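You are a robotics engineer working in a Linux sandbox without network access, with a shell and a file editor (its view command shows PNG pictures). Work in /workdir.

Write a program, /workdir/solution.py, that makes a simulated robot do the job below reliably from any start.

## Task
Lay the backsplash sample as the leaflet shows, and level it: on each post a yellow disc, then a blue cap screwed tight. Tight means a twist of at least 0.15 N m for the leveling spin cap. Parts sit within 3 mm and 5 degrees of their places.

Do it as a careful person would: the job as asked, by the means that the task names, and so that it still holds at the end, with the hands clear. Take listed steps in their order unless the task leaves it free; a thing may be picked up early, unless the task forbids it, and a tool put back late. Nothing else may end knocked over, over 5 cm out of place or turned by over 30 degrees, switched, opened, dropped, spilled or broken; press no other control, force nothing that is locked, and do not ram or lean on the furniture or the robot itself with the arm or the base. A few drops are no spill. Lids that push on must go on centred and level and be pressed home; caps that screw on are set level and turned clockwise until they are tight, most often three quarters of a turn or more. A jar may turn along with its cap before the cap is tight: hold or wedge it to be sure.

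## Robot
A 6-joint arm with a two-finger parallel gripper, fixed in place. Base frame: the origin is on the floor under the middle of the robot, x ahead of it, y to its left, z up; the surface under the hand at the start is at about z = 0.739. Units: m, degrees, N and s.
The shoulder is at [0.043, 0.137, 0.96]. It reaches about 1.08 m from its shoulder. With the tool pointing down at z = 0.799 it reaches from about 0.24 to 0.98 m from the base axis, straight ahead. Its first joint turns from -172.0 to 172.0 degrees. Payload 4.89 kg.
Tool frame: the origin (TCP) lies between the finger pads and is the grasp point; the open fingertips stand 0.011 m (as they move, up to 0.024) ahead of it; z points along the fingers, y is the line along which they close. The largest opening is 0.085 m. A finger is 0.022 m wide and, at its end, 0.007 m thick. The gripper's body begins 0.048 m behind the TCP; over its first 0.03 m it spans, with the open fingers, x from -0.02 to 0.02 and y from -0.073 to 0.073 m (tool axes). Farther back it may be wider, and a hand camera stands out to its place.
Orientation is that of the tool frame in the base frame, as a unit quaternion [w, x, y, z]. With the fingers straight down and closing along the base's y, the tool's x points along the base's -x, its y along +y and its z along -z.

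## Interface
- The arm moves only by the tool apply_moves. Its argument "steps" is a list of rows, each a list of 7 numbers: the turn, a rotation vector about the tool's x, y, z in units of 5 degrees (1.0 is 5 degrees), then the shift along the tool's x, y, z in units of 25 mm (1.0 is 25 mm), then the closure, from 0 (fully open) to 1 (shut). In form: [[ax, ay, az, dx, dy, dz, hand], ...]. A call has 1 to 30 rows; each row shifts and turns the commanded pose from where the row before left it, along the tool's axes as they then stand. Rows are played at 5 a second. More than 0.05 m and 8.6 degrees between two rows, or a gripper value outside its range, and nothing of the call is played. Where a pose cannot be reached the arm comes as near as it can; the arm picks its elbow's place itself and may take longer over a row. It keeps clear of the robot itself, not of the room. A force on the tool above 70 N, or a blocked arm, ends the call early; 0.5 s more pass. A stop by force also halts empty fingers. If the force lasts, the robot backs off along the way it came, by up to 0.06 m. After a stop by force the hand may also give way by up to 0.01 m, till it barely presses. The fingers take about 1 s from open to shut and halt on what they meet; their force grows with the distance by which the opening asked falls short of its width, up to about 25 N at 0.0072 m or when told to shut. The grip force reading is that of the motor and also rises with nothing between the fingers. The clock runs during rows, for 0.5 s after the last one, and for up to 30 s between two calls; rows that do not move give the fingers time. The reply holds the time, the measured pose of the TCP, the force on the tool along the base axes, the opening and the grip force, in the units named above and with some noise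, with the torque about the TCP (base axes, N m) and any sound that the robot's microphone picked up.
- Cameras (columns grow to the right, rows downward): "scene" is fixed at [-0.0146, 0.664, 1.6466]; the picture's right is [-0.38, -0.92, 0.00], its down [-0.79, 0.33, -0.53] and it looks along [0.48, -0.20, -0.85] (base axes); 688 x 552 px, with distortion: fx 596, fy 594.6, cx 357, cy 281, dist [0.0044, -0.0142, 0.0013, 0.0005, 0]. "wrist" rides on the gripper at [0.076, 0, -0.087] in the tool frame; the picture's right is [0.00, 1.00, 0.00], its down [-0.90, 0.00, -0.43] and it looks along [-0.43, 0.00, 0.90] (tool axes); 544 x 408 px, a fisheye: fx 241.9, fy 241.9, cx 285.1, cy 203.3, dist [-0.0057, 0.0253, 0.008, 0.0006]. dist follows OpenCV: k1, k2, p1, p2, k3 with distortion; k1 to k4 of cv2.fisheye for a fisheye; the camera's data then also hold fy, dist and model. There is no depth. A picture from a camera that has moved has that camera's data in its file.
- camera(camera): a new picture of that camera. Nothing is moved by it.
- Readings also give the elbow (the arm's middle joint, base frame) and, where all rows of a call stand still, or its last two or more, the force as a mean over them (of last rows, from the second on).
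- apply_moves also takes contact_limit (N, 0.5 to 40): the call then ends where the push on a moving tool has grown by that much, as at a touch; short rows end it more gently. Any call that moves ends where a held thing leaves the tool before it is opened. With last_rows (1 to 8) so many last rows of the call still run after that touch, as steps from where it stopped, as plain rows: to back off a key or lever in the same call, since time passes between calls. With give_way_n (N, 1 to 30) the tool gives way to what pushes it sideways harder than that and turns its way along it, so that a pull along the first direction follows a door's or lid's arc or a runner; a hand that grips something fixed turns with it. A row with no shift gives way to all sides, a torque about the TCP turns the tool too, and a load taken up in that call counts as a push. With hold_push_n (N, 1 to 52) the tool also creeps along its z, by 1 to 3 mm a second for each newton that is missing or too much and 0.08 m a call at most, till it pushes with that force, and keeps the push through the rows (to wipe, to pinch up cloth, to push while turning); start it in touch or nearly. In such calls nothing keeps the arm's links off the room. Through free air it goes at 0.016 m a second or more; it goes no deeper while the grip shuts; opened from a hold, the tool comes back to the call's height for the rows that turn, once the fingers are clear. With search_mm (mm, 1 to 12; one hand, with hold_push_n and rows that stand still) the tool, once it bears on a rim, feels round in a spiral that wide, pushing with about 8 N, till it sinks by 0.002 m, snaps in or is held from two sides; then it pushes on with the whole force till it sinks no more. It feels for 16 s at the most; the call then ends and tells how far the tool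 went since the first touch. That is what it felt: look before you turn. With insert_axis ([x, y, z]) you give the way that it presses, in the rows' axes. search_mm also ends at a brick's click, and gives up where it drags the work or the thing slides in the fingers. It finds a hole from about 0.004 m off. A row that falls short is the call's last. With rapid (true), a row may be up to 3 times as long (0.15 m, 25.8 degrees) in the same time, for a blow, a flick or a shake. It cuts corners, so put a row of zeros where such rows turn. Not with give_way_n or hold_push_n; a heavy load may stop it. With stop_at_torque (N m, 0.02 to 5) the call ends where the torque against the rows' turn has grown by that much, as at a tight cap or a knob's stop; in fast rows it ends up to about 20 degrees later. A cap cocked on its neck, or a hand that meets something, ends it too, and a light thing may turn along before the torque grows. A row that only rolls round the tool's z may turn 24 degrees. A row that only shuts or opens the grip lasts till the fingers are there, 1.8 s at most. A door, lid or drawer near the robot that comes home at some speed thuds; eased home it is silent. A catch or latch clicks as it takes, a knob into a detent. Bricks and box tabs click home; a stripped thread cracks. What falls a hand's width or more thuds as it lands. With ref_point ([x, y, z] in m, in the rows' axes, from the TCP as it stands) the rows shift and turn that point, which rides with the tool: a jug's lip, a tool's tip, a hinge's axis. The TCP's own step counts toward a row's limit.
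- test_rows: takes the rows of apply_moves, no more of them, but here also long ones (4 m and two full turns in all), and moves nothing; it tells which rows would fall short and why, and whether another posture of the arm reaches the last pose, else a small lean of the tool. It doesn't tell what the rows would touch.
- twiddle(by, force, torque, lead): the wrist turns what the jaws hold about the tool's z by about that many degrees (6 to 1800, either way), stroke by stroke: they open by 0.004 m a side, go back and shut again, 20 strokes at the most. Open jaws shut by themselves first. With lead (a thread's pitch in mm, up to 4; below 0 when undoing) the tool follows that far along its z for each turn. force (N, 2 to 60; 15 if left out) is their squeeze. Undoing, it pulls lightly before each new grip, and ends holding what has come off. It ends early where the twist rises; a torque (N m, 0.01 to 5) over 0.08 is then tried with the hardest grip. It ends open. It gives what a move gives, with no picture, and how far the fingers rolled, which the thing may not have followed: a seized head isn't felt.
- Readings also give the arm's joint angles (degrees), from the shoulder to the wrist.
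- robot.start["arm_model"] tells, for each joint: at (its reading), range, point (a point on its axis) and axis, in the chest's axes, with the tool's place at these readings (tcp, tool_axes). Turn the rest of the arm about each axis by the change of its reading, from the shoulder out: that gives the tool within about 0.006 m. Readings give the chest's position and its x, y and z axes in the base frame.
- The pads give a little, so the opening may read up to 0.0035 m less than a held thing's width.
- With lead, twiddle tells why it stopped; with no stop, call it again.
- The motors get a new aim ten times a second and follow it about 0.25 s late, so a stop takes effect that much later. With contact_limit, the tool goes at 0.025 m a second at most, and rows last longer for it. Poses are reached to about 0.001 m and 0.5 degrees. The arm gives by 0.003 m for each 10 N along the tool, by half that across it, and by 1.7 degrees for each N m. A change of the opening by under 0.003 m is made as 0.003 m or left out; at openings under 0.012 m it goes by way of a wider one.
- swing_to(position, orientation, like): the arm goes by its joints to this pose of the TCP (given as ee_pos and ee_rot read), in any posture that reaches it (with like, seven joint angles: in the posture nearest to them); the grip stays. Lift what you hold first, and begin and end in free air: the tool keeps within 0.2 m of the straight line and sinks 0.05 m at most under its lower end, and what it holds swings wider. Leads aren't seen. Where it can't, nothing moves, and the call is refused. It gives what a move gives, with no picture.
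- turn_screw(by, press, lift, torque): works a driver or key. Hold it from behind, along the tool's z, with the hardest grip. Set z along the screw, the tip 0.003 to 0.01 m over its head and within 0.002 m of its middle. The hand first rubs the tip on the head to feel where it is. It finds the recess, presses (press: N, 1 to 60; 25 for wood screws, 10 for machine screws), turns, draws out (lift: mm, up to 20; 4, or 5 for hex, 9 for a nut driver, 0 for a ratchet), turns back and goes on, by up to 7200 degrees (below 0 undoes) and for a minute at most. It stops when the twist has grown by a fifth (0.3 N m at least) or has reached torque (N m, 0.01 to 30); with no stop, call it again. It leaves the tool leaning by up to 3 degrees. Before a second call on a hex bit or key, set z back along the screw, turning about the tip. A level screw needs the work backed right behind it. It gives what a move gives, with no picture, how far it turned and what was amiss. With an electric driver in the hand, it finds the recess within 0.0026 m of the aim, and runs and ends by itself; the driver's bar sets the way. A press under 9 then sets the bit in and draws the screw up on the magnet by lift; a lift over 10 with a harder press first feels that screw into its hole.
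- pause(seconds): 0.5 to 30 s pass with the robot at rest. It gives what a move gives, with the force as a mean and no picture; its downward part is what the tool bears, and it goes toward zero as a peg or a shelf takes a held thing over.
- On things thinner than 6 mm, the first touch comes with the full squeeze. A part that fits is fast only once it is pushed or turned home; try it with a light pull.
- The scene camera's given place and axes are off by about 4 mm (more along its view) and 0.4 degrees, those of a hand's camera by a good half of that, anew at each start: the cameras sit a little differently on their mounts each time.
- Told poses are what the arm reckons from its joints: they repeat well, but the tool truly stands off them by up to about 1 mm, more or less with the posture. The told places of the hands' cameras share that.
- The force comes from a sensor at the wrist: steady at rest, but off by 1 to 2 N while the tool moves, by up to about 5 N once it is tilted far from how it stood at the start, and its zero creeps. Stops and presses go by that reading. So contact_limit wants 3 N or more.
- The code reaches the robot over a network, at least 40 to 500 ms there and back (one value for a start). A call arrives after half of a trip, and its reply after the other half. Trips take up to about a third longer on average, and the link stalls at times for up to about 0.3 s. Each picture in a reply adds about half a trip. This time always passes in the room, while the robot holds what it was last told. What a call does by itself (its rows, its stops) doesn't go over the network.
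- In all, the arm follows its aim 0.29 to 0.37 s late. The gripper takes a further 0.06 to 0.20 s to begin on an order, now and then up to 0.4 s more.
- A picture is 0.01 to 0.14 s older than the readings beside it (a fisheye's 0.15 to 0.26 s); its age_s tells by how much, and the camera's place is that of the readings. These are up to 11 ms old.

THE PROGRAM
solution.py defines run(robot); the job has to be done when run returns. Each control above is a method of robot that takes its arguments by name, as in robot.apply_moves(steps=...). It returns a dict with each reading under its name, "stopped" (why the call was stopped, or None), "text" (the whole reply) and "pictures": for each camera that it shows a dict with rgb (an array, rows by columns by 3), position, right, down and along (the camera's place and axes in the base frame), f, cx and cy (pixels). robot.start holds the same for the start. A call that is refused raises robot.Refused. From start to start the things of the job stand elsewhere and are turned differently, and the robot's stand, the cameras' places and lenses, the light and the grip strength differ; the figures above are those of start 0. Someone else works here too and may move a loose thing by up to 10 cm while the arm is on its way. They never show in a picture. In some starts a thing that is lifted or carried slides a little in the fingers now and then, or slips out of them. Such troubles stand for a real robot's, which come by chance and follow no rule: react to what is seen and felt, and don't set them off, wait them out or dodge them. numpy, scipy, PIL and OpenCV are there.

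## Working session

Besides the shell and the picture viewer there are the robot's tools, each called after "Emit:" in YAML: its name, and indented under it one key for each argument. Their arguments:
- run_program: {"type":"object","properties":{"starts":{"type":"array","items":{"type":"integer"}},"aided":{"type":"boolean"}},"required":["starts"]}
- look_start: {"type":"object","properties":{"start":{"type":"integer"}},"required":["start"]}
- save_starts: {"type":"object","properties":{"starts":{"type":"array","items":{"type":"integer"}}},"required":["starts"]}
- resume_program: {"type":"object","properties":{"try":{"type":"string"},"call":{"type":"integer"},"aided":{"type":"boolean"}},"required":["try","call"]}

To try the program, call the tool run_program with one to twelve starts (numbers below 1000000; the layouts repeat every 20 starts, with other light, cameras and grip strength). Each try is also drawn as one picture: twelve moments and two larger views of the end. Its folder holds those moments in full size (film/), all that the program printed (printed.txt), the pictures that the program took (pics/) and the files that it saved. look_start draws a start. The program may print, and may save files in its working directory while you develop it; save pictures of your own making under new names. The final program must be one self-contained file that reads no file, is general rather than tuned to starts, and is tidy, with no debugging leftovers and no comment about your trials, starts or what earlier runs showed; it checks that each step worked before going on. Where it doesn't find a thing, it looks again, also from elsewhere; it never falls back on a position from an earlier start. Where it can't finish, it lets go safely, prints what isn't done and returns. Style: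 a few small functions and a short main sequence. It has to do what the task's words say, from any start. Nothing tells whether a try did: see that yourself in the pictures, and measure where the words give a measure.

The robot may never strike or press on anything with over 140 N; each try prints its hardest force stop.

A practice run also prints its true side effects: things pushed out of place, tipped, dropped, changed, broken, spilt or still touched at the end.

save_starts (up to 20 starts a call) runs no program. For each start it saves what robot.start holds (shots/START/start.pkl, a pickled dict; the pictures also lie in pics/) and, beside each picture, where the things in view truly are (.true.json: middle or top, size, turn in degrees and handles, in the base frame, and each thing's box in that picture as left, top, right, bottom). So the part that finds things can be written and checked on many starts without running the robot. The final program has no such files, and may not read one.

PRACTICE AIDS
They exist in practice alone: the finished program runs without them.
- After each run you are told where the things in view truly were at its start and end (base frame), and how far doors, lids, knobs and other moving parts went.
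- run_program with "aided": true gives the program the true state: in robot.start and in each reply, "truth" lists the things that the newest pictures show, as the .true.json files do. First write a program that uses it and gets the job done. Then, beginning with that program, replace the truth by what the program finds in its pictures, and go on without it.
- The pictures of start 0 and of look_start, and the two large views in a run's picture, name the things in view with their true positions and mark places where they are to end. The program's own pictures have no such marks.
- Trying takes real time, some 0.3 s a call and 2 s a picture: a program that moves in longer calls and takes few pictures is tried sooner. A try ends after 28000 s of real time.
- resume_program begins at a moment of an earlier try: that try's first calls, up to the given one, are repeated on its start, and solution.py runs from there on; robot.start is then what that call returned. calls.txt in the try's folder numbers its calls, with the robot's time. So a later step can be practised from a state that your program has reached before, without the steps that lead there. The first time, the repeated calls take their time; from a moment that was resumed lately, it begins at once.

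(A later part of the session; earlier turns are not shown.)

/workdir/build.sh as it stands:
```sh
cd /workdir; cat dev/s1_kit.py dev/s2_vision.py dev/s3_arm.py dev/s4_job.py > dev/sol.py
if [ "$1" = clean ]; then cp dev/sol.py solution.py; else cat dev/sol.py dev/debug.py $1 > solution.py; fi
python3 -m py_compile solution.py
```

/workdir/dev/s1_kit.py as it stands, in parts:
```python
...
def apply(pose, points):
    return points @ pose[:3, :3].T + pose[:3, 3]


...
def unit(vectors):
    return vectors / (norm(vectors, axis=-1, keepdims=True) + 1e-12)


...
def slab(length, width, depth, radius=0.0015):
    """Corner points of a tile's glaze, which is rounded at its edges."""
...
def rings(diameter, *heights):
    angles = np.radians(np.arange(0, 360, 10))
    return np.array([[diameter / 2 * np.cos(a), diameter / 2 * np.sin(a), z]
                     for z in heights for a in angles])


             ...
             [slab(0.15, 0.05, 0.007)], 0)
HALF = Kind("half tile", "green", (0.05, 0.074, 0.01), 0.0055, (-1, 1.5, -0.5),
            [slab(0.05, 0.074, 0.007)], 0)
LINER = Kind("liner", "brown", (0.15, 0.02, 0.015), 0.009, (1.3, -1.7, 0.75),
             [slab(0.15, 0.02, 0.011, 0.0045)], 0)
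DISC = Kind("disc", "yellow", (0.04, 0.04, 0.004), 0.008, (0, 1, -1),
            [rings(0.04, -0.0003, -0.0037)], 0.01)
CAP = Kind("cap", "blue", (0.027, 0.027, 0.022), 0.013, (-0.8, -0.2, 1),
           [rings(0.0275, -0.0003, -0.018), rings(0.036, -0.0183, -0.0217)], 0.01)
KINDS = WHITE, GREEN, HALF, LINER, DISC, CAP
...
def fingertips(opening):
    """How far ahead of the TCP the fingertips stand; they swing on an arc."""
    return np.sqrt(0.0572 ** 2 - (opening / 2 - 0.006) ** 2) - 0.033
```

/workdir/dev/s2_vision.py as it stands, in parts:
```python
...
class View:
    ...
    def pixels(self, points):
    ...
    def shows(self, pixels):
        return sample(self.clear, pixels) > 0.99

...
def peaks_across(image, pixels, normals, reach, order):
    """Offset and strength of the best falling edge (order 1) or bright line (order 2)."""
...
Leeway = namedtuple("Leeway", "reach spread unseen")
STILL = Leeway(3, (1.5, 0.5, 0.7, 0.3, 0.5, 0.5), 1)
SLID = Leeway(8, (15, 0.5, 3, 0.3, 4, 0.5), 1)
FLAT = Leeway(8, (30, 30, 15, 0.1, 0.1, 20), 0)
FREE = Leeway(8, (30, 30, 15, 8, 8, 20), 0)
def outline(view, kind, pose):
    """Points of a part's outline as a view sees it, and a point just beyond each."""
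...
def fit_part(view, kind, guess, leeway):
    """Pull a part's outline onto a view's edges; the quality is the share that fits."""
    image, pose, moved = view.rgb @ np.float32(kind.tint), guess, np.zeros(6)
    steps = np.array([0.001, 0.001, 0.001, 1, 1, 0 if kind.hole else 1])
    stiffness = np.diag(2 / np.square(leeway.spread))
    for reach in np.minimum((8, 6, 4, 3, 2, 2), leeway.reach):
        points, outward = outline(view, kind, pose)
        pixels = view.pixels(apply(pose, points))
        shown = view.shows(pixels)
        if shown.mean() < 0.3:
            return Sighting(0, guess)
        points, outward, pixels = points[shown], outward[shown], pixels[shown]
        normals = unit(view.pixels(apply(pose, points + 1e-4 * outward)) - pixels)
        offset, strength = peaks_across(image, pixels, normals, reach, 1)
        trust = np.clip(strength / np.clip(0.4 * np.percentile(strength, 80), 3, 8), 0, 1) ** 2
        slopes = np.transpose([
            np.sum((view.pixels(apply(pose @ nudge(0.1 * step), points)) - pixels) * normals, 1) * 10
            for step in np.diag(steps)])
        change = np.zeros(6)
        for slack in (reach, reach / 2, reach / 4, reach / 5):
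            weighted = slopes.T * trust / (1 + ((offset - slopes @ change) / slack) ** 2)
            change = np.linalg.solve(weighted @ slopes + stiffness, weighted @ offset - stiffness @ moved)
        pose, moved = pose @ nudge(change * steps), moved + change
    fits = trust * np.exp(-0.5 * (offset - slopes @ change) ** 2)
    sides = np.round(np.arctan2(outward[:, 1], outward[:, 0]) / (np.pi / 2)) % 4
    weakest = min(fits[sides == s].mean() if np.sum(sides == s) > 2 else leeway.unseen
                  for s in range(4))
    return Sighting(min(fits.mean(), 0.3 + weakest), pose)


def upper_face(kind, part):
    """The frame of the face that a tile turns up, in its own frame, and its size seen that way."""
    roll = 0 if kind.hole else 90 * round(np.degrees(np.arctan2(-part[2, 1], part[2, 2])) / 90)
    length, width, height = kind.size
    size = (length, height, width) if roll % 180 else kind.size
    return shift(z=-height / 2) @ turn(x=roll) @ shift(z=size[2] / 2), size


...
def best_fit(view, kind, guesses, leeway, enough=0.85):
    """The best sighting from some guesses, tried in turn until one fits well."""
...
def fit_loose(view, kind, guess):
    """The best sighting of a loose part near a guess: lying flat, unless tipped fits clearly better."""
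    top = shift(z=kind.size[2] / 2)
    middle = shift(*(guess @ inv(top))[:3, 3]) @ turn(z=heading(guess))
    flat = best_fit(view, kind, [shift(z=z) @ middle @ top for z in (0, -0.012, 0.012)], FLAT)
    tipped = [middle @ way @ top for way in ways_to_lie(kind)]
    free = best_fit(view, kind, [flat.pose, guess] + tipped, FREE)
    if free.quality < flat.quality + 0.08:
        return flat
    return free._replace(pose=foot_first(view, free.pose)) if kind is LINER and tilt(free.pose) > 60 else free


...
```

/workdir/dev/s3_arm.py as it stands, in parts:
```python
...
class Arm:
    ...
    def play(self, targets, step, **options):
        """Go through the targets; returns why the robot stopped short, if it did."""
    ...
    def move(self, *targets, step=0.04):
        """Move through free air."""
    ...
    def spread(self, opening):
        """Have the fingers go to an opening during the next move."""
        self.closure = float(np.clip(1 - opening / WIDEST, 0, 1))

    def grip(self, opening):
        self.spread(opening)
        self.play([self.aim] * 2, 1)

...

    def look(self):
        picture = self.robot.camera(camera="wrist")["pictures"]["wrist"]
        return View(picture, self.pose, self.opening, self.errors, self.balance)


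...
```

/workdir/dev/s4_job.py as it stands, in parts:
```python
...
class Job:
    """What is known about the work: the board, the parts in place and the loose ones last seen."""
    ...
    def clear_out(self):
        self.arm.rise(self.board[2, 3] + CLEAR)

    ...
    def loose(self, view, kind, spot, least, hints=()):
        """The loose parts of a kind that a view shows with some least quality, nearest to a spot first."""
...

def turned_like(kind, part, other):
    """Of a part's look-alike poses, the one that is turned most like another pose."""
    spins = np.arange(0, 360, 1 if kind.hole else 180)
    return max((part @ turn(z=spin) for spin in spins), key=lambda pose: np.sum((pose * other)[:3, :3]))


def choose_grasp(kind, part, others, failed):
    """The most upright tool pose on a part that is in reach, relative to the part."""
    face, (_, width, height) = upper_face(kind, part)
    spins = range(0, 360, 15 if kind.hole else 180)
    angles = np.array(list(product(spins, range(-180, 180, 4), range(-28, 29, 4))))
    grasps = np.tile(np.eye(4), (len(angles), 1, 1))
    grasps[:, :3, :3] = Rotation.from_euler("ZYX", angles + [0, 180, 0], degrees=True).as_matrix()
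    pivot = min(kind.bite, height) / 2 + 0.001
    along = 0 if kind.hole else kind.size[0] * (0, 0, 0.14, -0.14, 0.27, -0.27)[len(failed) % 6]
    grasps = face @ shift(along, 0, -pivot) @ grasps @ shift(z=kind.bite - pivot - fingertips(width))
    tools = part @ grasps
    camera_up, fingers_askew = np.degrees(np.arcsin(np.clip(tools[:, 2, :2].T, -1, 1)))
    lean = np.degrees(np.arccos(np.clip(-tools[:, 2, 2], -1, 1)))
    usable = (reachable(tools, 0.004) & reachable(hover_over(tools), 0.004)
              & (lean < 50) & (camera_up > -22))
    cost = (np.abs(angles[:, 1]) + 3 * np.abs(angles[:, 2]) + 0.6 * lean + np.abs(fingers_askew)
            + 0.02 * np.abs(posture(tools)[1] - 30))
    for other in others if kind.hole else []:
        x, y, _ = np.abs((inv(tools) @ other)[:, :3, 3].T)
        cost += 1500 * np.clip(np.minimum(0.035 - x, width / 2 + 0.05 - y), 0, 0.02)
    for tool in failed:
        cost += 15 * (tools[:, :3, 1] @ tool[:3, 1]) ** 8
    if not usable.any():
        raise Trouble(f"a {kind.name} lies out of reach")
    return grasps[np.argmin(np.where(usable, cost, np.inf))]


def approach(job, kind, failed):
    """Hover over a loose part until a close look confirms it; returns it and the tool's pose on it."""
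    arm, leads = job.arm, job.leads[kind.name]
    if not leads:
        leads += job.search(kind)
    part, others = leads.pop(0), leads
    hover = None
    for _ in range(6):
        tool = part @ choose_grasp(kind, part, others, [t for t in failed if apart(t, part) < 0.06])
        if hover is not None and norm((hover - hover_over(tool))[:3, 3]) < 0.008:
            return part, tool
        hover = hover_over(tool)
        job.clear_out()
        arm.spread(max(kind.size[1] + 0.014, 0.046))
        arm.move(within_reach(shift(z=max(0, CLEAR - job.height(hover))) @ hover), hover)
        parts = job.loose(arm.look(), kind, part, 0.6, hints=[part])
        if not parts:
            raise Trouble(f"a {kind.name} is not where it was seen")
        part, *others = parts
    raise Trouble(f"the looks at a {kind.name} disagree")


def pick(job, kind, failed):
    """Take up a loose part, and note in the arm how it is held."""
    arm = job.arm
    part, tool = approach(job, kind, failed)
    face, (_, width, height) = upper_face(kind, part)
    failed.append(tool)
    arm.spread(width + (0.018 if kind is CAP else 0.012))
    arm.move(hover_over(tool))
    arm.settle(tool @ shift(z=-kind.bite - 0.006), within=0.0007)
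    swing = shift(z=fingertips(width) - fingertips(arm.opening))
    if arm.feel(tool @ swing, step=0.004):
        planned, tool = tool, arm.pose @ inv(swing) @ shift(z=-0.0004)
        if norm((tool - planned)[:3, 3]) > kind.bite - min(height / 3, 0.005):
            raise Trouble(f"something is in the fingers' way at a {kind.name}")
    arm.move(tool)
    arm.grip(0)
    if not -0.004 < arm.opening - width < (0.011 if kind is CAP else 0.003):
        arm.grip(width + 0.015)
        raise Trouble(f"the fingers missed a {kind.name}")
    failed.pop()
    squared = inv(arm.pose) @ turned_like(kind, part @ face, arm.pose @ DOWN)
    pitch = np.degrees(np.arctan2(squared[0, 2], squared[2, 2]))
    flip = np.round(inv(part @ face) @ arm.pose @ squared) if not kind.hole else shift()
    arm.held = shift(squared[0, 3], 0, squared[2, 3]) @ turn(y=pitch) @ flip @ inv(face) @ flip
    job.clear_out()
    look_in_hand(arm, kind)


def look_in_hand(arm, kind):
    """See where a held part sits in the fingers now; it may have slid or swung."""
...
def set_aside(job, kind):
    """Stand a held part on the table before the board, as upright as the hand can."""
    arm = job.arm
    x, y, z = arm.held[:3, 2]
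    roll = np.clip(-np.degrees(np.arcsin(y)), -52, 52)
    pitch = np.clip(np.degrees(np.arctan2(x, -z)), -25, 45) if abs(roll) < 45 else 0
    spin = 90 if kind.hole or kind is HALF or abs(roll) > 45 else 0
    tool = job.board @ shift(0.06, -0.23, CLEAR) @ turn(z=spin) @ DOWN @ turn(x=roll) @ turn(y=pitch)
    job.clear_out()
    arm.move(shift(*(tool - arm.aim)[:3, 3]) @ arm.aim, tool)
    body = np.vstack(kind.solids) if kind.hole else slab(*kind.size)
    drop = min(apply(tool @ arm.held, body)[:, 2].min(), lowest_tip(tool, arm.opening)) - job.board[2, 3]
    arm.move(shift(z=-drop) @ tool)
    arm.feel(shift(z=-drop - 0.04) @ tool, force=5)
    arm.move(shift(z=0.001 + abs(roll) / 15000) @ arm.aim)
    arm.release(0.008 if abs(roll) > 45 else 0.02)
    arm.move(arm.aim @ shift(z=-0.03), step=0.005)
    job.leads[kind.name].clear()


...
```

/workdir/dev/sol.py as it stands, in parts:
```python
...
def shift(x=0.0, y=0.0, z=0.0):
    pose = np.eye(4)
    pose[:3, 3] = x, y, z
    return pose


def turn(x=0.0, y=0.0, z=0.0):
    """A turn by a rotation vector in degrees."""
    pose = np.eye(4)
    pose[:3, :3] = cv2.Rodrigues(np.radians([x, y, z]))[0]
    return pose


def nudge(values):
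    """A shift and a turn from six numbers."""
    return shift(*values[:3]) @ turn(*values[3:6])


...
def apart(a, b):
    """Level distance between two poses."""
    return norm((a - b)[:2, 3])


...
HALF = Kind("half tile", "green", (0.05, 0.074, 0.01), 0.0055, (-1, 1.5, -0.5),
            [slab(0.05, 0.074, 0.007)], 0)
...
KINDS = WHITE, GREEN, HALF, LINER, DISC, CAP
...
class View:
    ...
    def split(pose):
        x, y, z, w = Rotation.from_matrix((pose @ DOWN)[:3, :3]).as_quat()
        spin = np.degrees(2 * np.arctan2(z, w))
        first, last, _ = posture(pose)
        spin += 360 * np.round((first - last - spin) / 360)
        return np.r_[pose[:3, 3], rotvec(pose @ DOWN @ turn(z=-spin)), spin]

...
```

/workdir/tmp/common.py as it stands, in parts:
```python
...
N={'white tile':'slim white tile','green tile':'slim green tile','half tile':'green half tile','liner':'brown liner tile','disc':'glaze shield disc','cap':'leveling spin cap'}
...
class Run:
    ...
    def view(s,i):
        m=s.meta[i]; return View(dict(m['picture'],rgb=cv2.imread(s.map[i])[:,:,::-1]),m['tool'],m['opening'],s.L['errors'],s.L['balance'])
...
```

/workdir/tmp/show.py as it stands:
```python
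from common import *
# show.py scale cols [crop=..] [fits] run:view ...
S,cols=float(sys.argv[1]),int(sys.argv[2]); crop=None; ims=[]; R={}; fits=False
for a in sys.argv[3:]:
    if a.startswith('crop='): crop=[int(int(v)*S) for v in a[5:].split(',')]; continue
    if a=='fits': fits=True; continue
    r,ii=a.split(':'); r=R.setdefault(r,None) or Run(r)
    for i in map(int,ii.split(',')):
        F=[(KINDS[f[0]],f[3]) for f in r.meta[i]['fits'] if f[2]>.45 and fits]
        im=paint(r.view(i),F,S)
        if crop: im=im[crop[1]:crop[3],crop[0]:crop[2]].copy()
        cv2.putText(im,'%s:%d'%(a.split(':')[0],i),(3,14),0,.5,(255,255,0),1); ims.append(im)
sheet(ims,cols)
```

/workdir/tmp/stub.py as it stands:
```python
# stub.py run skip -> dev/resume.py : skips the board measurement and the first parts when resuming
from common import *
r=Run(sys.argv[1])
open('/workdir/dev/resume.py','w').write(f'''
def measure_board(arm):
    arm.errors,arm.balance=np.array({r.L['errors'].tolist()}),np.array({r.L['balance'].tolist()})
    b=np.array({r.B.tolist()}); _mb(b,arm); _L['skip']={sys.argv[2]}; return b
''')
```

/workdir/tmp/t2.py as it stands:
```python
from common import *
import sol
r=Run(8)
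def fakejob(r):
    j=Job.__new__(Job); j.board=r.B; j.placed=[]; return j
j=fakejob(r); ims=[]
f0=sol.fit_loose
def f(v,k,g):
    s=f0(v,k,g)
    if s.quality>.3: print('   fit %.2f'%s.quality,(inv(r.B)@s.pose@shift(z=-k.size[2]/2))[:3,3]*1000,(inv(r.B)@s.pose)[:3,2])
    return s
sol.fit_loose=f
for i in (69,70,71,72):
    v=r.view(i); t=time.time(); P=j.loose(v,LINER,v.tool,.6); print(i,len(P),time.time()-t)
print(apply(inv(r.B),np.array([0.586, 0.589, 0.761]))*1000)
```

```bash
cd /workdir && python3 - <<'EOF'
p='dev/s2_vision.py'; s=open(p).read()
s=s.replace('''    """Pull a part's outline onto a view's edges; the quality is the share that fits."""
    image, pose, moved = view.rgb @ np.float32(kind.tint), guess, np.zeros(6)''','''    """Pull a part's outline onto a view's edges; the quality is the share that fits.

    Six unknowns move the part; a seventh takes up how far its edges bloom in the picture.
    """
    image, pose, moved = view.rgb @ np.float32(kind.tint), guess, np.zeros(7)''')
s=s.replace("np.square(leeway.spread))","np.square([*leeway.spread, BLOOM]))")
s=s.replace("            for step in np.diag(steps)])\n        change = np.zeros(6)","            for step in np.diag(steps)] + [np.ones(len(points))])\n        change = np.zeros(7)")
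s=s.replace("nudge(change * steps)","nudge(change[:6] * steps)")
s=s.replace("STILL = Leeway","BLOOM = 1\nSTILL = Leeway")
open(p,'w').write(s)
EOF
sh build.sh; cat > tmp/ev.py <<'EOF'
from common import *
import sol
from collections import defaultdict
def cases(r):
    for i,m in enumerate(r.meta):
        if not m['kind'] or not m['truth']: continue
        w=m['where'].split('/')[-1]
        if w=='look_in_hand': continue
        v=None
        for kind in KINDS.values():
            for T in m['truth']:
                if T['name']!=N[kind.name] or T['tilt']>2: continue
                P=shift(*T['centre'])@turn(z=T['yaw']+(90 if kind is HALF else 0))@shift(z=kind.size[2]/2)
                b=(inv(r.B)@P)[:3,3]; onb=abs(b[0])<.16 and abs(b[1])<.1
                d=apart(P,m['tool'])
                if onb: ph='placed' if d<.01 and w=='fit' else None
                else: ph='hover' if d<.03 and w=='approach' else 'far' if d<.15 and w in('search','look_at') else None
                if ph: v=v or r.view(i); yield i,v,kind,P,ph
C=[c for n in sys.argv[1:] for c in cases(Run(n))]
for bl in (.01,.5,2):
    sol.BLOOM=bl; S=defaultdict(list)
    for i,v,kind,P,ph in C:
        f=fit_part(v,kind,P@shift(.001,.001,.002) if ph!='placed' else P,FLAT if ph!='placed' else STILL); S[ph,kind.name].append(np.r_[f.quality,(inv(P)@f.pose)[:3,3]*1000])
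    print('bloom',bl)
    for k in sorted(S): a=np.array(S[k]); print('  ',k,len(a),'qmin %.2f'%a[:,0].min(),'mean',a.mean(0),'sd',a.std(0)[1:])
EOF
python3 tmp/ev.py 8; python3 tmp/t2.py
```

```text
bloom 0.01
   ('far', 'cap') 14 qmin 0.92 mean [ 0.95  1.    0.64 -2.32] sd [0.77 0.87 1.23]
   ('far', 'disc') 46 qmin 0.86 mean [ 0.92  1.8  -1.81  5.16] sd [0.85 1.07 1.71]
   ('far', 'green tile') 4 qmin 0.98 mean [ 0.99  0.09 -0.11  0.01] sd [0.11 0.18 0.23]
   ('far', 'half tile') 5 qmin 0.96 mean [ 0.98  2.04  0.7  -3.54] sd [1.2  0.65 0.96]
   ('far', 'liner') 19 qmin 0.80 mean [ 0.88  0.58 -1.4   1.34] sd [0.27 0.82 1.1 ]
   ('far', 'white tile') 4 qmin 0.99 mean [ 0.99  0.49 -0.03  0.76] sd [0.1  0.1  0.21]
   ('hover', 'green tile') 1 qmin 0.97 mean [ 0.97 -0.57 -0.14 -0.41] sd [0. 0. 0.]
   ('hover', 'half tile') 2 qmin 0.98 mean [ 0.98  1.39 -0.46 -1.4 ] sd [0.   0.26 0.08]
   ('hover', 'liner') 2 qmin 0.98 mean [ 0.98  0.56 -0.18  0.48] sd [0.25 0.06 0.03]
   ('hover', 'white tile') 4 qmin 0.99 mean [ 0.99  0.22 -0.25  0.81] sd [0.29 0.06 0.21]
   ('placed', 'green tile') 1 qmin 0.97 mean [ 0.97 -0.75  0.32 -0.12] sd [0. 0. 0.]
   ('placed', 'half tile') 2 qmin 0.31 mean [ 0.46  0.87  0.   -0.79] sd [0.98 0.22 0.37]
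   ('placed', 'liner') 1 qmin 0.92 mean [ 0.92 -0.04  0.53 -0.  ] sd [0. 0. 0.]
   ('placed', 'white tile') 4 qmin 0.64 mean [ 0.73  0.07 -0.15  0.34] sd [0.51 0.17 0.12]
bloom 0.5
   ('far', 'cap') 14 qmin 0.91 mean [ 0.95  0.86  0.53 -1.98] sd [0.66 0.78 1.15]
   ('far', 'disc') 46 qmin 0.85 mean [ 0.92  1.85 -1.88  5.33] sd [0.84 1.12 1.66]
   ('far', 'green tile') 4 qmin 0.98 mean [ 0.99  0.09 -0.11  0.06] sd [0.11 0.18 0.23]
   ('far', 'half tile') 5 qmin 0.97 mean [ 0.98  2.06  0.71 -3.56] sd [1.23 0.66 1.  ]
   ('far', 'liner') 19 qmin 0.82 mean [ 0.91  0.66 -0.98  0.74] sd [0.25 0.66 0.75]
   ('far', 'white tile') 4 qmin 0.99 mean [ 0.99  0.48 -0.05  0.77] sd [0.09 0.1  0.16]
   ('hover', 'green tile') 1 qmin 0.97 mean [ 0.97 -0.56 -0.14 -0.4 ] sd [0. 0. 0.]
   ('hover', 'half tile') 2 qmin 0.98 mean [ 0.98  1.39 -0.46 -1.4 ] sd [0.   0.26 0.08]
   ('hover', 'liner') 2 qmin 0.98 mean [ 0.98  0.55 -0.18  0.46] sd [0.26 0.06 0.04]
   ('hover', 'white tile') 4 qmin 0.99 mean [ 0.99  0.22 -0.25  0.8 ] sd [0.28 0.06 0.22]
   ('placed', 'green tile') 1 qmin 0.97 mean [ 0.97 -0.75  0.32 -0.09] sd [0. 0. 0.]
   ('placed', 'half tile') 2 qmin 0.30 mean [ 0.56  0.42  0.13 -1.1 ] sd [1.21 0.41 0.25]
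   ('placed', 'liner') 1 qmin 0.92 mean [ 0.92 -0.04  0.54 -0.02] sd [0. 0. 0.]
   ('placed', 'white tile') 4 qmin 0.64 mean [ 0.74  0.08 -0.15  0.44] sd [0.5  0.17 0.06]
bloom 2
   ('far', 'cap') 14 qmin 0.95 mean [ 0.97  2.24  1.68 -5.83] sd [1.81 1.75 1.58]
   ('far', 'disc') 46 qmin 0.88 mean [ 0.95 -0.32 -0.31 -0.74] sd [0.53 0.67 1.15]
   ('far', 'green tile') 4 qmin 0.98 mean [ 0.99  0.06 -0.09  0.28] sd [0.1  0.19 0.24]
   ('far', 'half tile') 5 qmin 0.96 mean [ 0.98  1.64  0.5  -3.02] sd [0.72 0.53 0.73]
   ('far', 'liner') 19 qmin 0.92 mean [ 0.95  0.96  0.72 -1.73] sd [0.34 0.74 1.1 ]
   ('far', 'white tile') 4 qmin 0.99 mean [ 0.99  0.45 -0.09  0.79] sd [0.11 0.16 0.38]
   ('hover', 'green tile') 1 qmin 0.97 mean [ 0.97 -0.59 -0.14 -0.46] sd [0. 0. 0.]
   ('hover', 'half tile') 2 qmin 0.98 mean [ 0.98  1.39 -0.46 -1.4 ] sd [0.03 0.26 0.14]
   ('hover', 'liner') 2 qmin 0.98 mean [ 0.98  0.54 -0.18  0.42] sd [0.25 0.06 0.03]
   ('hover', 'white tile') 4 qmin 0.99 mean [ 0.99  0.22 -0.26  0.47] sd [0.19 0.06 0.35]
   ('placed', 'green tile') 1 qmin 0.98 mean [ 0.98 -0.7   0.33  0.08] sd [0. 0. 0.]
   ('placed', 'half tile') 2 qmin 0.51 mean [ 0.66  0.71 -0.25 -0.03] sd [0.19 0.06 0.08]
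   ('placed', 'liner') 1 qmin 0.93 mean [ 0.93 -0.02  0.55 -0.01] sd [0. 0. 0.]
   ('placed', 'white tile') 4 qmin 0.59 mean [ 0.73  0.09 -0.13  0.17] sd [0.59 0.15 0.05]
   fit 0.97 [-76.24  78.45   7.32] [-0.  0.  1.]
   fit 0.95 [-168.11  174.03    9.78] [ 0.81  0.57 -0.14]
   fit 0.59 [-137.65  132.43   24.16] [ 0.79  0.6  -0.11]
69 2 0.5361366271972656
   fit 0.83 [-165.66  174.26    0.9 ] [-0.  0.  1.]
70 1 0.34420347213745117
   fit 0.98 [-165.6   175.03   -1.53] [ 0.8   0.6  -0.01]
   fit 0.31 [-102.84   82.77   -4.14] [-0. -0.  1.]
   fit 0.43 [-152.62  129.76   12.96] [ 0.81  0.59 -0.05]
   fit 0.34 [-146.11   82.73   -4.71] [-0. -0.  1.]
71 1 0.6879141330718994
   fit 0.86 [-165.22  175.25   -0.36] [ 0.8  0.6 -0. ]
   fit 0.55 [-135.69  129.1    14.47] [ 0.78  0.62 -0.1 ]
72 1 0.6707439422607422
[-164.76  175.65   -2.07]
```

```bash
cd /workdir && python3 - <<'EOF'
p='dev/s2_vision.py'; s=open(p).read()
s=s.replace('''    """Pull a part's outline onto a view's edges; the quality is the share that fits.

    Six unknowns move the part; a seventh takes up how far its edges bloom in the picture.
    """
    image, pose, moved = view.rgb @ np.float32(kind.tint), guess, np.zeros(7)''','''    """Pull a part's outline onto a view's edges; the quality is the share that fits."""
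    image, pose, moved = view.rgb @ np.float32(kind.tint), guess, np.zeros(6)''')
s=s.replace("np.square([*leeway.spread, BLOOM]))","np.square(leeway.spread))")
s=s.replace("            for step in np.diag(steps)] + [np.ones(len(points))])\n        change = np.zeros(7)","            for step in np.diag(steps)])\n        change = np.zeros(6)")
s=s.replace("nudge(change[:6] * steps)","nudge(change * steps)")
s=s.replace("BLOOM = 1\n","")
s=s.replace('''    free = best_fit(view, kind, [flat.pose, guess] + tipped, FREE)
''','''    glaze = kind._replace(tint=(1.2, -1.5, 0.3)) if kind is LINER else kind  # blind to the pale foot
    free = best_fit(view, glaze, [flat.pose, guess] + tipped, FREE)
''')
open(p,'w').write(s)
EOF
sh build.sh; python3 tmp/t2.py
sed -i '/^C=\[/,$d' tmp/ev.py
cat > tmp/ev2.py <<'EOF'
from ev import *
# measure edge offsets (mm) with z pinned to truth
C=[c for n in sys.argv[1:] for c in cases(Run(n))]
S=defaultdict(list); PIN=Leeway(4,(5,5,.01,.01,.01,5),0)
for i,v,kind,P,ph in C:
    if ph=='placed': continue
    f=fit_part(v,kind,P,PIN); pts,out=outline(v,kind,f.pose); px=v.pixels(apply(f.pose,pts)); d=(v.pixels(apply(f.pose,pts+1e-4*out))-px)*10; n=unit(d)
    off,st=peaks_across(v.rgb@np.float32(kind.tint),px,n,3,1); mm=off/norm(d,axis=1); ok=v.shows(px)&(st>3)
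    r=norm(pts[:,:2],axis=1)
    G={'hole':r<.008,'body':(r>.008)&(r<.015),'rim':r>.015} if kind.hole else {'x':abs(out[:,0])>abs(out[:,1]),'y':abs(out[:,0])<abs(out[:,1])}
    for g,m in G.items():
        if (m&ok).sum()>3: S[kind.name,g,ph].append((np.mean(np.clip(mm[m&ok],-2,2)),np.median(st[m&ok])))
for k in sorted(S): print(k,len(S[k]),np.mean(S[k],0),np.std(S[k],0))
EOF
python3 tmp/ev2.py 8
```

```text
   fit 0.79 [-76.55  78.28   5.37] [-0.03  0.03  1.  ]
   fit 0.97 [-165.61  174.4     4.48] [0.8  0.6  0.02]
   fit 0.60 [-132.56  130.7     6.25] [0.8  0.6  0.04]
69 3 0.598095178604126
   fit 0.90 [-163.32  176.8    -7.54] [ 0.83  0.56 -0.02]
70 1 0.3982393741607666
   fit 0.32 [-83.84  83.6   -6.76] [-0.  0.  1.]
   fit 0.98 [-159.71  178.93   -7.01] [-0.73 -0.58  0.37]
   fit 0.31 [-102.59   82.93   -4.71] [-0. -0.  1.]
   fit 0.30 [-150.06  132.71   12.09] [-0. -0.  1.]
   fit 0.34 [-146.03   82.78   -4.79] [-0. -0.  1.]
71 1 0.682758092880249
   fit 0.90 [-165.78  175.37   -0.33] [0.8  0.6  0.03]
   fit 0.50 [-133.8   131.34    4.44] [ 0.8   0.6  -0.06]
72 1 0.6818296909332275
[-164.76  175.65   -2.07]
('cap', 'body', 'far') 14 [-0.2  34.96] [0.08 1.43]
('cap', 'hole', 'far') 14 [ 0.6  22.03] [0.16 1.8 ]
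('cap', 'rim', 'far') 14 [-0.11 30.35] [0.1 1.4]
('disc', 'hole', 'far') 46 [ 1.15 17.17] [0.33 3.69]
('disc', 'rim', 'far') 46 [ 0.42 11.72] [0.15 2.13]
('green tile', 'x', 'far') 4 [ 0.05 12.57] [0.06 0.9 ]
('green tile', 'x', 'hover') 1 [-0.21 11.16] [0. 0.]
('green tile', 'y', 'far') 4 [-0.03 12.28] [0.03 0.83]
('green tile', 'y', 'hover') 1 [-0.07 12.87] [0. 0.]
('half tile', 'x', 'far') 5 [-0.38 12.17] [0.13 0.6 ]
('half tile', 'x', 'hover') 2 [-0.23 11.86] [0.01 0.33]
('half tile', 'y', 'far') 5 [-0.55 12.56] [0.12 0.43]
('half tile', 'y', 'hover') 2 [-0.38 12.01] [0.02 0.08]
('liner', 'x', 'far') 19 [-0.05 18.18] [0.14 1.51]
('liner', 'x', 'hover') 2 [ 0.2  18.89] [0.02 2.07]
('liner', 'y', 'far') 19 [ 0.43 17.7 ] [0.3  3.86]
('liner', 'y', 'hover') 2 [ 0.04 19.17] [0.   0.27]
('white tile', 'x', 'far') 4 [ 0.23 31.31] [0.05 2.82]
('white tile', 'x', 'hover') 4 [ 0.27 29.79] [0.1  2.72]
('white tile', 'y', 'far') 4 [ 0.08 31.25] [0.07 2.96]
('white tile', 'y', 'hover') 4 [ 0.18 30.52] [0.03 1.15]
```

```bash
cd /workdir && python3 - <<'EOF'
p='dev/s4_job.py'; s=open(p).read()
a=s.index('def turned_like'); b=s.index('def choose_grasp')
s=s[:a]+'''def as_held(kind, part, tool):
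    """A part's pose in the tool's frame once the pads have squared and centred it."""
    x, y, _ = (inv(part) @ tool)[:3, 1]
    spin = np.degrees(np.arctan2(-x, y))
    part = part @ turn(z=spin if kind.hole else 180 * np.round(spin / 180))
    face, (_, width, _) = upper_face(kind, part)
    held, pads = inv(tool) @ part, shift(z=fingertips(width) - kind.bite / 2)
    held = pads @ turn(x=-np.degrees(np.arcsin((held @ face)[1, 2]))) @ inv(pads) @ held
    return shift(y=-(held @ face)[1, 3]) @ held


'''+s[b:]
a=s.index('    squared = inv(arm.pose)'); b=s.index('    job.clear_out()\n    look_in_hand(arm, kind)\n\n\ndef look_in_hand')
s=s[:a]+"    arm.held = as_held(kind, part, arm.pose)\n"+s[b:]
open(p,'w').write(s)
p='dev/s1_kit.py'; s=open(p).read()
s=s.replace("(0.05, 0.074, 0.01)","(0.05, 0.0735, 0.01)").replace("slab(0.05, 0.074, 0.007)","slab(0.0497, 0.0732, 0.007)")
s=s.replace("[rings(0.04, -0.0003, -0.0037)], 0.01)","[rings(0.0406, -0.0003, -0.0037)], 0.009)").replace("rings(0.0275,","rings(0.0272,").replace("-0.0217)], 0.01)","-0.0217)], 0.0094)")
open(p,'w').write(s)
EOF
sh build.sh; python3 tmp/stub.py 8 8; sh build.sh dev/resume.py; grep -n "left the tool" -B3 -A2 runs/008_start0/calls.txt | cut -c1-200; sed -n '283,288p' runs/008_start0/calls.txt | cut -c1-200
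```

```text
283 523.1 s apply_moves
284 523.4 s camera
285 526.0 s apply_moves
286 527.7 s apply_moves
287 528.0 s camera
288 530.7 s apply_moves
```

Emit:
run_program:
  starts: []

```text
refused: 1 to 12 whole numbers below 1000000
```

Emit:
resume_program:
  try: "008_start0"
  call: 285
  aided: true

```text
start 0: the program ran to its end; ended at 774 s after 134 calls; force stops 1, the hardest at 79 N; side effects: none; picture: runs/009_start0/film.png
truly, at the start (base frame, m): slim white tile middle [0.312, 0.521, 0.764], turned -52.0 degrees; slim white tile middle [0.658, 0.08, 0.764], turned -52.0 degrees; green half tile middle [0.765, 0.203, 0.764], turned -52.0 degrees; slim green tile middle [0.375, 0.57, 0.764], turned -52.0 degrees; green half tile middle [0.828, 0.252, 0.764], turned -52.0 degrees; slim white tile middle [0.438, 0.62, 0.764], turned -52.0 degrees; slim white tile middle [0.721, 0.13, 0.764], turned -52.0 degrees; brown liner tile middle [0.489, 0.66, 0.766], turned -52.0 degrees; brown liner tile middle [0.528, 0.691, 0.766], turned -52.0 degrees; glaze shield disc middle [0.247, 0.628, 0.761], turned -52.0 degrees; glaze shield disc middle [0.306, 0.675, 0.761], turned -52.0 degrees; glaze shield disc middle [0.365, 0.721, 0.761], turned -52.0 degrees; glaze shield disc middle [0.424, 0.767, 0.761], turned -52.0 degrees; leveling spin cap middle [0.746, -0.029, 0.762], turned 134.0 degrees; leveling spin cap middle [0.916, 0.116, 0.762], turned -36.0 degrees; leveling spin cap middle [0.901, 0.209, 0.762], turned -12.0 degrees
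truly, at the end (base frame, m): slim white tile middle [0.534, 0.437, 0.768], turned 128.0 degrees; slim white tile middle [0.629, 0.317, 0.768], turned -52.0 degrees; green half tile middle [0.469, 0.434, 0.768], turned -52.0 degrees; slim green tile middle [0.54, 0.344, 0.768], turned 128.0 degrees; green half tile middle [0.611, 0.254, 0.768], turned -52.0 degrees; slim white tile middle [0.451, 0.371, 0.768], turned 128.0 degrees; slim white tile middle [0.546, 0.251, 0.768], turned -51.0 degrees; brown liner tile middle [0.565, 0.46, 0.77], turned 128.0 degrees; brown liner tile middle [0.421, 0.141, 0.749], turned -143.0 degrees; glaze shield disc middle [0.247, 0.628, 0.761], turned -52.0 degrees; glaze shield disc middle [0.306, 0.675, 0.761], turned -52.0 degrees; glaze shield disc middle [0.365, 0.721, 0.761], turned -52.0 degrees; glaze shield disc middle [0.424, 0.767, 0.761], turned -52.0 degrees; leveling spin cap middle [0.746, -0.029, 0.762], turned 134.0 degrees; leveling spin cap middle [0.916, 0.116, 0.762], turned -36.0 degrees; leveling spin cap middle [0.901, 0.209, 0.762], turned -12.0 degrees
                                                                                                                                                                                                                                                                                                                                                                                                                                                                                                                                                                                                                                                                                                                                                                                                                                                                                                                                                                                                                                                                                                                                                                                                                                                                                                               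                                                                                                                                                                                                                                                                                                                                                                                                                                                                                                                                                                                                                                                                                                                                                                                                                                                                                                                                                                                                                                                                                                                                                                                                                                                                  
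real 176 s cpu 18
```

```bash
cd /workdir && sed -n '/=== PART/,$p' runs/009_start0/printed.txt | head -75 | cut -c1-180
```

```text
=== PART 8 liner [76.5 79.5 15. ] call 4
    GRASP rel 90 lean 20 [ 33.31 -44.89   0.73]
  #5 544s pick/approach/move [-147.1  188.5   63.6] F [0.2, 0.2, 1.7] Tz 0.02 op 0.0465 0.0  
  view 2 fit/pick/approach
    fit loose q=0.55 liner at [-168.7  173.8  -13.6] tilt 117.5 ERR [ -3.9  -1.9 -11.5] truetilt 90 dyaw -1.8
    fit loose q=0.85 liner at [-165.4  175.    -3.3] tilt 88.8 ERR [-0.6 -0.7 -1.2] truetilt 90 dyaw 0.3
    GRASP rel 90 lean 1 [ 39.3  -35.97   0.68]
  #7 546s clear_out/rise/move [-146.1  187.7   82.1] F [0.4, 0.6, 0.8] Tz 0.04 op 0.0465 0.0  
  #8 548s pick/approach/move [-165.8  174.5   71.5] F [0.0, -0.3, 1.3] Tz 0.01 op 0.0465 0.0  
  view 3 fit/pick/approach
    fit loose q=0.82 liner at [-165.3  175.5   -3.9] tilt 84.8 ERR [-0.5 -0.2 -1.8] truetilt 90 dyaw 0.4
    GRASP rel 90 lean 5 [ 40.35 -35.11   0.67]
  #10 550s fit/pick/move [-168.9  172.5   71.8] F [0.4, -0.2, 1.3] Tz 0.01 op 0.0272 0.0  
  #11 552s pick/settle/move [-168.2  173.1   36.1] F [0.0, 0.1, 1.5] Tz 0.0 op 0.0272 0.1  
  #12 554s fit/pick/feel [-166.4  174.    20.4] F [-0.3, -0.6, 1.4] Tz 0.02 op 0.0272 0.2  
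  #13 556s fit/pick/move [-166.5  173.9   20.5] F [-0.7, -0.7, 1.3] Tz 0.02 op 0.0272 0.1  
  #14 558s fit/pick/grip [-166.6  173.9   20.8] F [-0.2, -0.3, 1.5] Tz 0.01 op 0.0148 24.1  
  #15 559s clear_out/rise/move [-166.6  173.4   82.5] F [0.4, 0.3, -0.1] Tz -0.01 op 0.0148 24.9  
  view 4 fit/pick/look_in_hand
    fit look_in_hand q=0.69 liner at [-165.4  175.4   58. ] tilt 85.1 ERR [ 0.   0.5 -1.9] truetilt 85 dyaw 0.8
    fit look_in_hand q=0.69 liner at [-165.5  175.5   58. ] tilt 85.1 ERR [-0.1  0.6 -1.9] truetilt 85 dyaw 0.8
    HELD [-0.83 -7.55 24.64] zaxis [ -0.46 -89.54] yaw 0.46
  #17 566s fit/set_aside/move [  61.7 -228.6   80.5] F [-3.1, 0.6, 0.4] Tz 0.25 op 0.0148 25.2  
  #18 567s fit/set_aside/move [  61.2 -229.4   26.4] F [-3.5, 1.0, 0.7] Tz 0.26 op 0.0148 25.1  
  #19 571s fit/set_aside/feel [  60.5 -229.     2.1] F [-3.3, 0.8, 2.3] Tz 0.27 op 0.0148 24.8 STOP stopped in row 14: the force on the tool changed by as much as was asked; the co
  #20 572s fit/set_aside/move [  60.6 -229.1    6.5] F [-3.4, 0.5, 0.4] Tz 0.28 op 0.0148 24.4  
  #21 574s set_aside/release/grip [  60.5 -229.     6.5] F [-3.8, 0.4, 1.2] Tz 0.32 op 0.0232 0.0  
  #22 576s fit/set_aside/move [  36.3 -229.5   24.1] F [-3.4, 0.7, 1.0] Tz 0.27 op 0.0232 0.0  
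  #23 578s clear_out/rise/move [  36.3 -229.7   82.3] F [-2.9, 0.9, 1.3] Tz 0.21 op 0.0232 0.0  
  #24 581s search/look_at/move [  43.1 -189.1  170.1] F [-0.4, 0.1, 1.3] Tz 0.0 op 0.0851 0.0  
  view 5 approach/search/look_at
    fit loose q=0.88 liner at [  86.9 -228.3  -14.1] tilt 93.1 ERR [-0.2  0.8  0. ] truetilt 90 dyaw -1.1
    GRASP rel 90 lean 6 [  2.42 -33.33   0.3 ]
  #26 584s pick/approach/move [  89.2 -224.7   60.6] F [-0.1, 0.4, 1.3] Tz 0.01 op 0.0459 0.1  
  view 6 fit/pick/approach
    fit loose q=0.72 liner at [  86.6 -228.1  -14.2] tilt 88.1 ERR [-0.5  1.  -0.1] truetilt 90 dyaw 0.3
    GRASP rel 90 lean 3 [  4.31 -33.05   0.28]
  #28 586s fit/pick/move [  85.1 -226.3   61.1] F [0.2, 0.2, 1.0] Tz 0.0 op 0.0272 0.1  
  #29 588s pick/settle/move [  85.8 -226.2   25.3] F [0.1, -0.2, 1.7] Tz 0.0 op 0.0272 0.0  
  #30 590s fit/pick/feel [  85.9 -227.4   10.5] F [-0.2, 0.3, 1.2] Tz 0.02 op 0.0272 0.0  
  #31 591s fit/pick/move [  85.9 -227.5   10.6] F [0.0, 0.1, 1.3] Tz 0.01 op 0.0272 0.0  
  #32 594s fit/pick/grip [  85.9 -227.5   10.6] F [-0.2, 0.0, 1.3] Tz 0.01 op 0.0151 24.9  
  #33 595s clear_out/rise/move [  85.1 -227.1   82. ] F [-0.2, 0.3, 0.2] Tz 0.0 op 0.0151 24.9  
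  view 7 fit/pick/look_in_hand
    fit look_in_hand q=0.72 liner at [  86.3 -228.1   57.2] tilt 88.0 ERR [0.  0.4 0.3] truetilt 90 dyaw 0.3
    fit look_in_hand q=0.72 liner at [  86.4 -228.2   57.2] tilt 88.0 ERR [0.1 0.3 0.3] truetilt 90 dyaw 0.2
    HELD [ 0.13 -7.89 24.87] zaxis [ -0.06 -89.94] yaw -0.06
  #35 599s fit/set_aside/move [  60.1 -230.2   82. ] F [-2.9, 0.6, 0.9] Tz 0.23 op 0.0151 24.7  
  #36 600s fit/set_aside/move [  60.4 -229.8   26.8] F [-3.3, 0.9, 1.1] Tz 0.26 op 0.0151 25.2  
  #37 604s fit/set_aside/feel [  59.8 -230.2    3.2] F [-3.5, 0.7, 1.1] Tz 0.29 op 0.0151 24.2 STOP stopped in row 15: the force on the tool changed by as much as was asked; the co
  #38 605s fit/set_aside/move [  59.9 -230.1    8.2] F [-3.3, 0.1, 0.4] Tz 0.3 op 0.0151 25.0  
  #39 607s set_aside/release/grip [  59.9 -230.1    8.1] F [-3.2, 0.0, 1.3] Tz 0.29 op 0.0232 0.0  
  #40 609s fit/set_aside/move [  36.6 -230.1   26.1] F [-3.6, 0.3, 1.6] Tz 0.31 op 0.0232 0.0  
  #41 611s clear_out/rise/move [  36.5 -230.1   82.1] F [-3.3, 0.6, 0.9] Tz 0.25 op 0.0232 0.1  
  #42 614s search/look_at/move [  42.7 -190.5  169.9] F [0.0, -0.3, 1.3] Tz 0.0 op 0.0851 0.1  
  view 8 approach/search/look_at
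    fit loose q=0.86 liner at [  88.  -228.5  -16.5] tilt 92.5 ERR [ 0.8  2.  -2.4] truetilt 90 dyaw -1.5
    GRASP rel 90 lean 6 [  3.02 -35.24   0.31]
  #44 617s pick/approach/move [  90.  -224.1   58.3] F [-0.6, -0.3, 1.8] Tz 0.0 op 0.0465 0.1  
  view 9 fit/pick/approach
    fit loose q=0.53 liner at [  87.1 -229.4   -8.9] tilt 87.8 ERR [-0.1  1.1  5.2] truetilt 90 dyaw -0.0
    fit loose q=0.73 liner at [  87.6 -232.5  -27.4] tilt 90.6 ERR [  0.4  -2.  -13.3] truetilt 90 dyaw -0.3
    GRASP rel 90 lean 20 [  8.76 -29.32   0.37]
  #46 619s clear_out/rise/move [  89.8 -224.3   82.3] F [0.2, 0.1, 0.5] Tz 0.02 op 0.0465 0.0  
  #47 621s pick/approach/move [  87.4 -216.7   44.6] F [-0.7, 0.1, 2.2] Tz 0.04 op 0.0465 0.0  
  view 10 fit/pick/approach
    fit loose q=0.73 liner at [  87.7 -229.5  -19.9] tilt 88.5 ERR [ 0.5  1.  -5.8] truetilt 90 dyaw -0.6
    GRASP rel 90 lean 17 [  9.19 -29.15   0.35]
  #49 624s clear_out/rise/move [  88.  -216.6   82.1] F [-1.0, 0.5, 1.5] Tz 0.03 op 0.0465 0.1  
  #50 625s pick/approach/move [  85.8 -216.3   53.3] F [-0.7, -0.2, 1.7] Tz 0.02 op 0.0465 0.0  
  view 11 fit/pick/approach
    fit loose q=0.71 liner at [  86.8 -230.5  -16.2] tilt 92.1 ERR [-0.4  0.  -2.1] truetilt 90 dyaw 0.1
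    fit loose q=0.53 liner at [  89.  -287.8   -0.4] tilt 87.8
    GRASP rel 90 lean 2 [  0.96 -39.12   0.28]
  #52 628s clear_out/rise/move [  85.9 -216.8   81.9] F [-1.3, 0.3, 1.8] Tz 0.04 op 0.0465 0.1  
```

```bash
cd /workdir && ls runs/009_start0/film; python3 tmp/show.py 1.5 5 crop=180,40,400,360 fits 9:4,6,7,9,10
```

```text
00_0s.png
01_36s.png
02_63s.png
03_101s.png
04_131s.png
05_187s.png
06_231s.png
07_322s.png
08_407s.png
09_566s.png
10_666s.png
11_774s.png
```

View /workdir/tmp/a.png

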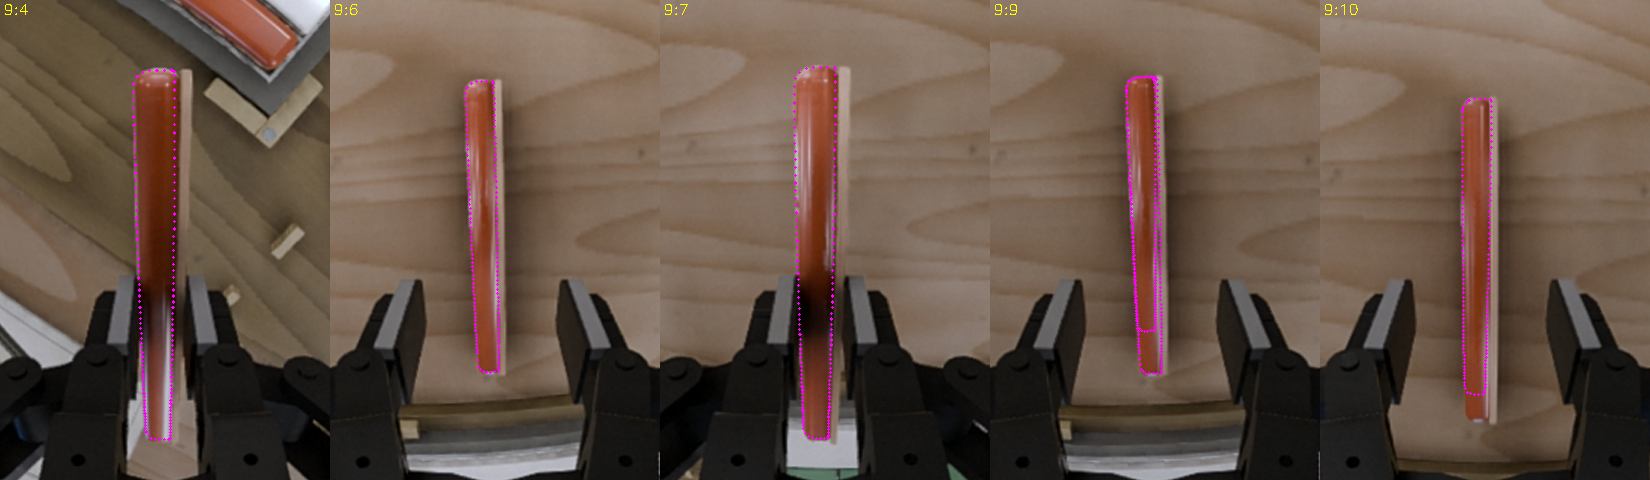

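```bash
cd /workdir && python3 - <<'EOF'
p='dev/s4_job.py'; s=open(p).read()
s=s.replace('''    arm.move(shift(z=0.001 + abs(roll) / 15000) @ arm.aim)
    arm.release(0.008 if abs(roll) > 45 else 0.02)
    arm.move(arm.aim @ shift(z=-0.03), step=0.005)
''','''    if abs(roll) > 45:  # the lower finger stays put and is then drawn out level from under the part
        arm.release(0.006, arm.pose @ shift(y=-0.003 * np.sign(roll)))
        arm.move(shift(*-0.04 * tool[:2, 2], 0.002) @ arm.aim, step=0.003)
    else:
        arm.release(0.02, shift(z=0.001) @ arm.pose)
        arm.move(arm.aim @ shift(z=-0.03), step=0.01)
''')
open(p,'w').write(s)
p='dev/s3_arm.py'; s=open(p).read()
a=s.index('    def grip(self'); b=s.index('    def look(self')
s=s[:a]+'''    def grip(self, opening, at=None):
        self.spread(opening)
        self.play([self.aim if at is None else at] * 2, 1)

    def release(self, by, at=None):
        self.held = None
        self.grip(self.opening + by, at)

'''+s[b:]
open(p,'w').write(s)
p='dev/s2_vision.py'; s=open(p).read()
s=s.replace('''    sides = np.round(np.arctan2(outward[:, 1], outward[:, 0]) / (np.pi / 2)) % 4
    weakest''','''    weakest''')
s=s.replace('''        change = np.zeros(6)
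''','''        x, y, _ = (outward @ upper_face(kind, pose)[0][:3, :3]).T
        sides = np.round(np.arctan2(y, x) / (np.pi / 2)).astype(int) % 4
        weight, change = trust * len(sides) / (2 * np.bincount(sides)[sides] + len(sides) / 8), np.zeros(6)
''').replace("weighted = slopes.T * trust /","weighted = slopes.T * weight /").replace("np.diag(2 / np.square","np.diag(3 / np.square")
open(p,'w').write(s)
EOF
sh build.sh dev/resume.py; cat > tmp/t2.py <<'EOF'
from common import *
import sol
def fakejob(r):
    j=Job.__new__(Job); j.board=r.B; j.placed=[]; return j
f0=sol.fit_loose
def f(v,k,g):
    s=f0(v,k,g)
    if s.quality>.4: print('   fit %.2f'%s.quality,(inv(r.B)@s.pose@shift(z=-k.size[2]/2))[:3,3]*1000,(inv(r.B)@s.pose)[:3,2])
    return s
sol.fit_loose=f
kind=KINDS[sys.argv[1]]
for a in sys.argv[2:]:
    n,ii=a.split(':'); r=Run(n); j=fakejob(r)
    for i in map(int,ii.split(',')):
        v=r.view(i); t=time.time(); P=j.loose(v,kind,v.tool,.6); print(i,len(P),'%.1fs'%(time.time()-t),[(apply(inv(r.B),np.array(t['centre']))*1000).round() for t in r.meta[i]['truth'] or [] if t['name']==N[kind.name]])
EOF
python3 tmp/t2.py liner 8:72 9:2,3,6,9,10,11
```

```text
   fit 0.90 [-165.86  175.37   -0.11] [0.8  0.6  0.03]
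   fit 0.47 [-131.1   130.13    1.66] [0.79 0.6  0.15]
72 1 0.7s [array([-76.,  79.,   7.]), array([-165.,  176.,   -2.])]
   fit 0.82 [-164.76  175.53   -1.15] [ 0.79  0.61 -0.01]
2 1 0.5s [array([-76.,  79.,   7.]), array([-165.,  176.,   -2.])]
   fit 0.84 [-166.38  175.46   -0.66] [ 0.8   0.6  -0.02]
3 1 0.6s [array([-76.,  79.,   7.]), array([-165.,  176.,   -2.])]
   fit 0.41 [  86.73 -227.62   -1.85] [ 1.   -0.01  0.  ]
6 0 0.4s [array([-76.,  79.,   7.]), array([  87., -229.,  -14.])]
9 0 0.3s [array([-76.,  79.,   7.]), array([  87., -231.,  -14.])]
   fit 0.81 [  87.34 -230.26  -16.67] [1.   0.03 0.06]
10 1 0.4s [array([-76.,  79.,   7.]), array([  87., -231.,  -14.])]
   fit 0.83 [  87.56 -228.24  -13.77] [1.   0.03 0.06]
11 1 0.4s [array([-76.,  79.,   7.]), array([  87., -231.,  -14.])]
```

Emit:
resume_program:
  try: "008_start0"
  call: 285
  aided: true

```text
start 0: the program ran to its end; ended at 1391 s after 227 calls; force stops 0; side effects: none; picture: runs/010_start0/film.png
truly, at the start (base frame, m): slim white tile middle [0.312, 0.521, 0.764], turned -52.0 degrees; slim white tile middle [0.658, 0.08, 0.764], turned -52.0 degrees; green half tile middle [0.765, 0.203, 0.764], turned -52.0 degrees; slim green tile middle [0.375, 0.57, 0.764], turned -52.0 degrees; green half tile middle [0.828, 0.252, 0.764], turned -52.0 degrees; slim white tile middle [0.438, 0.62, 0.764], turned -52.0 degrees; slim white tile middle [0.721, 0.13, 0.764], turned -52.0 degrees; brown liner tile middle [0.489, 0.66, 0.766], turned -52.0 degrees; brown liner tile middle [0.528, 0.691, 0.766], turned -52.0 degrees; glaze shield disc middle [0.247, 0.628, 0.761], turned -52.0 degrees; glaze shield disc middle [0.306, 0.675, 0.761], turned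 -52.0 degrees; glaze shield disc middle [0.365, 0.721, 0.761], turned -52.0 degrees; glaze shield disc middle [0.424, 0.767, 0.761], turned -52.0 degrees; leveling spin cap middle [0.746, -0.029, 0.762], turned 134.0 degrees; leveling spin cap middle [0.916, 0.116, 0.762], turned -36.0 degrees; leveling spin cap middle [0.901, 0.209, 0.762], turned -12.0 degrees
truly, at the end (base frame, m): slim white tile middle [0.535, 0.437, 0.768], turned 128.0 degrees; slim white tile middle [0.629, 0.316, 0.768], turned -52.0 degrees; green half tile middle [0.469, 0.434, 0.768], turned -52.0 degrees; slim green tile middle [0.54, 0.344, 0.768], turned 128.0 degrees; green half tile middle [0.611, 0.254, 0.768], turned -52.0 degrees; slim white tile middle [0.451, 0.371, 0.768], turned 128.0 degrees; slim white tile middle [0.546, 0.251, 0.768], turned -52.0 degrees; brown liner tile middle [0.565, 0.46, 0.77], turned 128.0 degrees; brown liner tile middle [0.659, 0.34, 0.77], turned 128.0 degrees; glaze shield disc middle [0.447, 0.417, 0.775], turned -41.0 degrees; glaze shield disc middle [0.536, 0.389, 0.775], turned -42.0 degrees; glaze shield disc middle [0.542, 0.297, 0.775], turned -42.0 degrees; glaze shield disc middle [0.631, 0.269, 0.775], turned -42.0 degrees; leveling spin cap middle [0.537, 0.39, 0.788], turned -149.0 degrees; leveling spin cap middle [0.543, 0.298, 0.788], turned 28.0 degrees; leveling spin cap middle [0.632, 0.27, 0.788], turned 49.0 degrees
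                                                                                                                                                                                                                                                                                                                                                                                                                                                                                                                                                                                                                                                                                                                                                                                                                                                                                                                                                                                                                                                                                                                                                                                                                                                                                                                                                                                                                                                                                                                                                                                                                                                                                                                                                                                                                                                                                                                                                                                                                                                                                                                                                                                                                                                                                                                                                                                                                                                                                                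                                                                                
real 1392 s cpu 16
```

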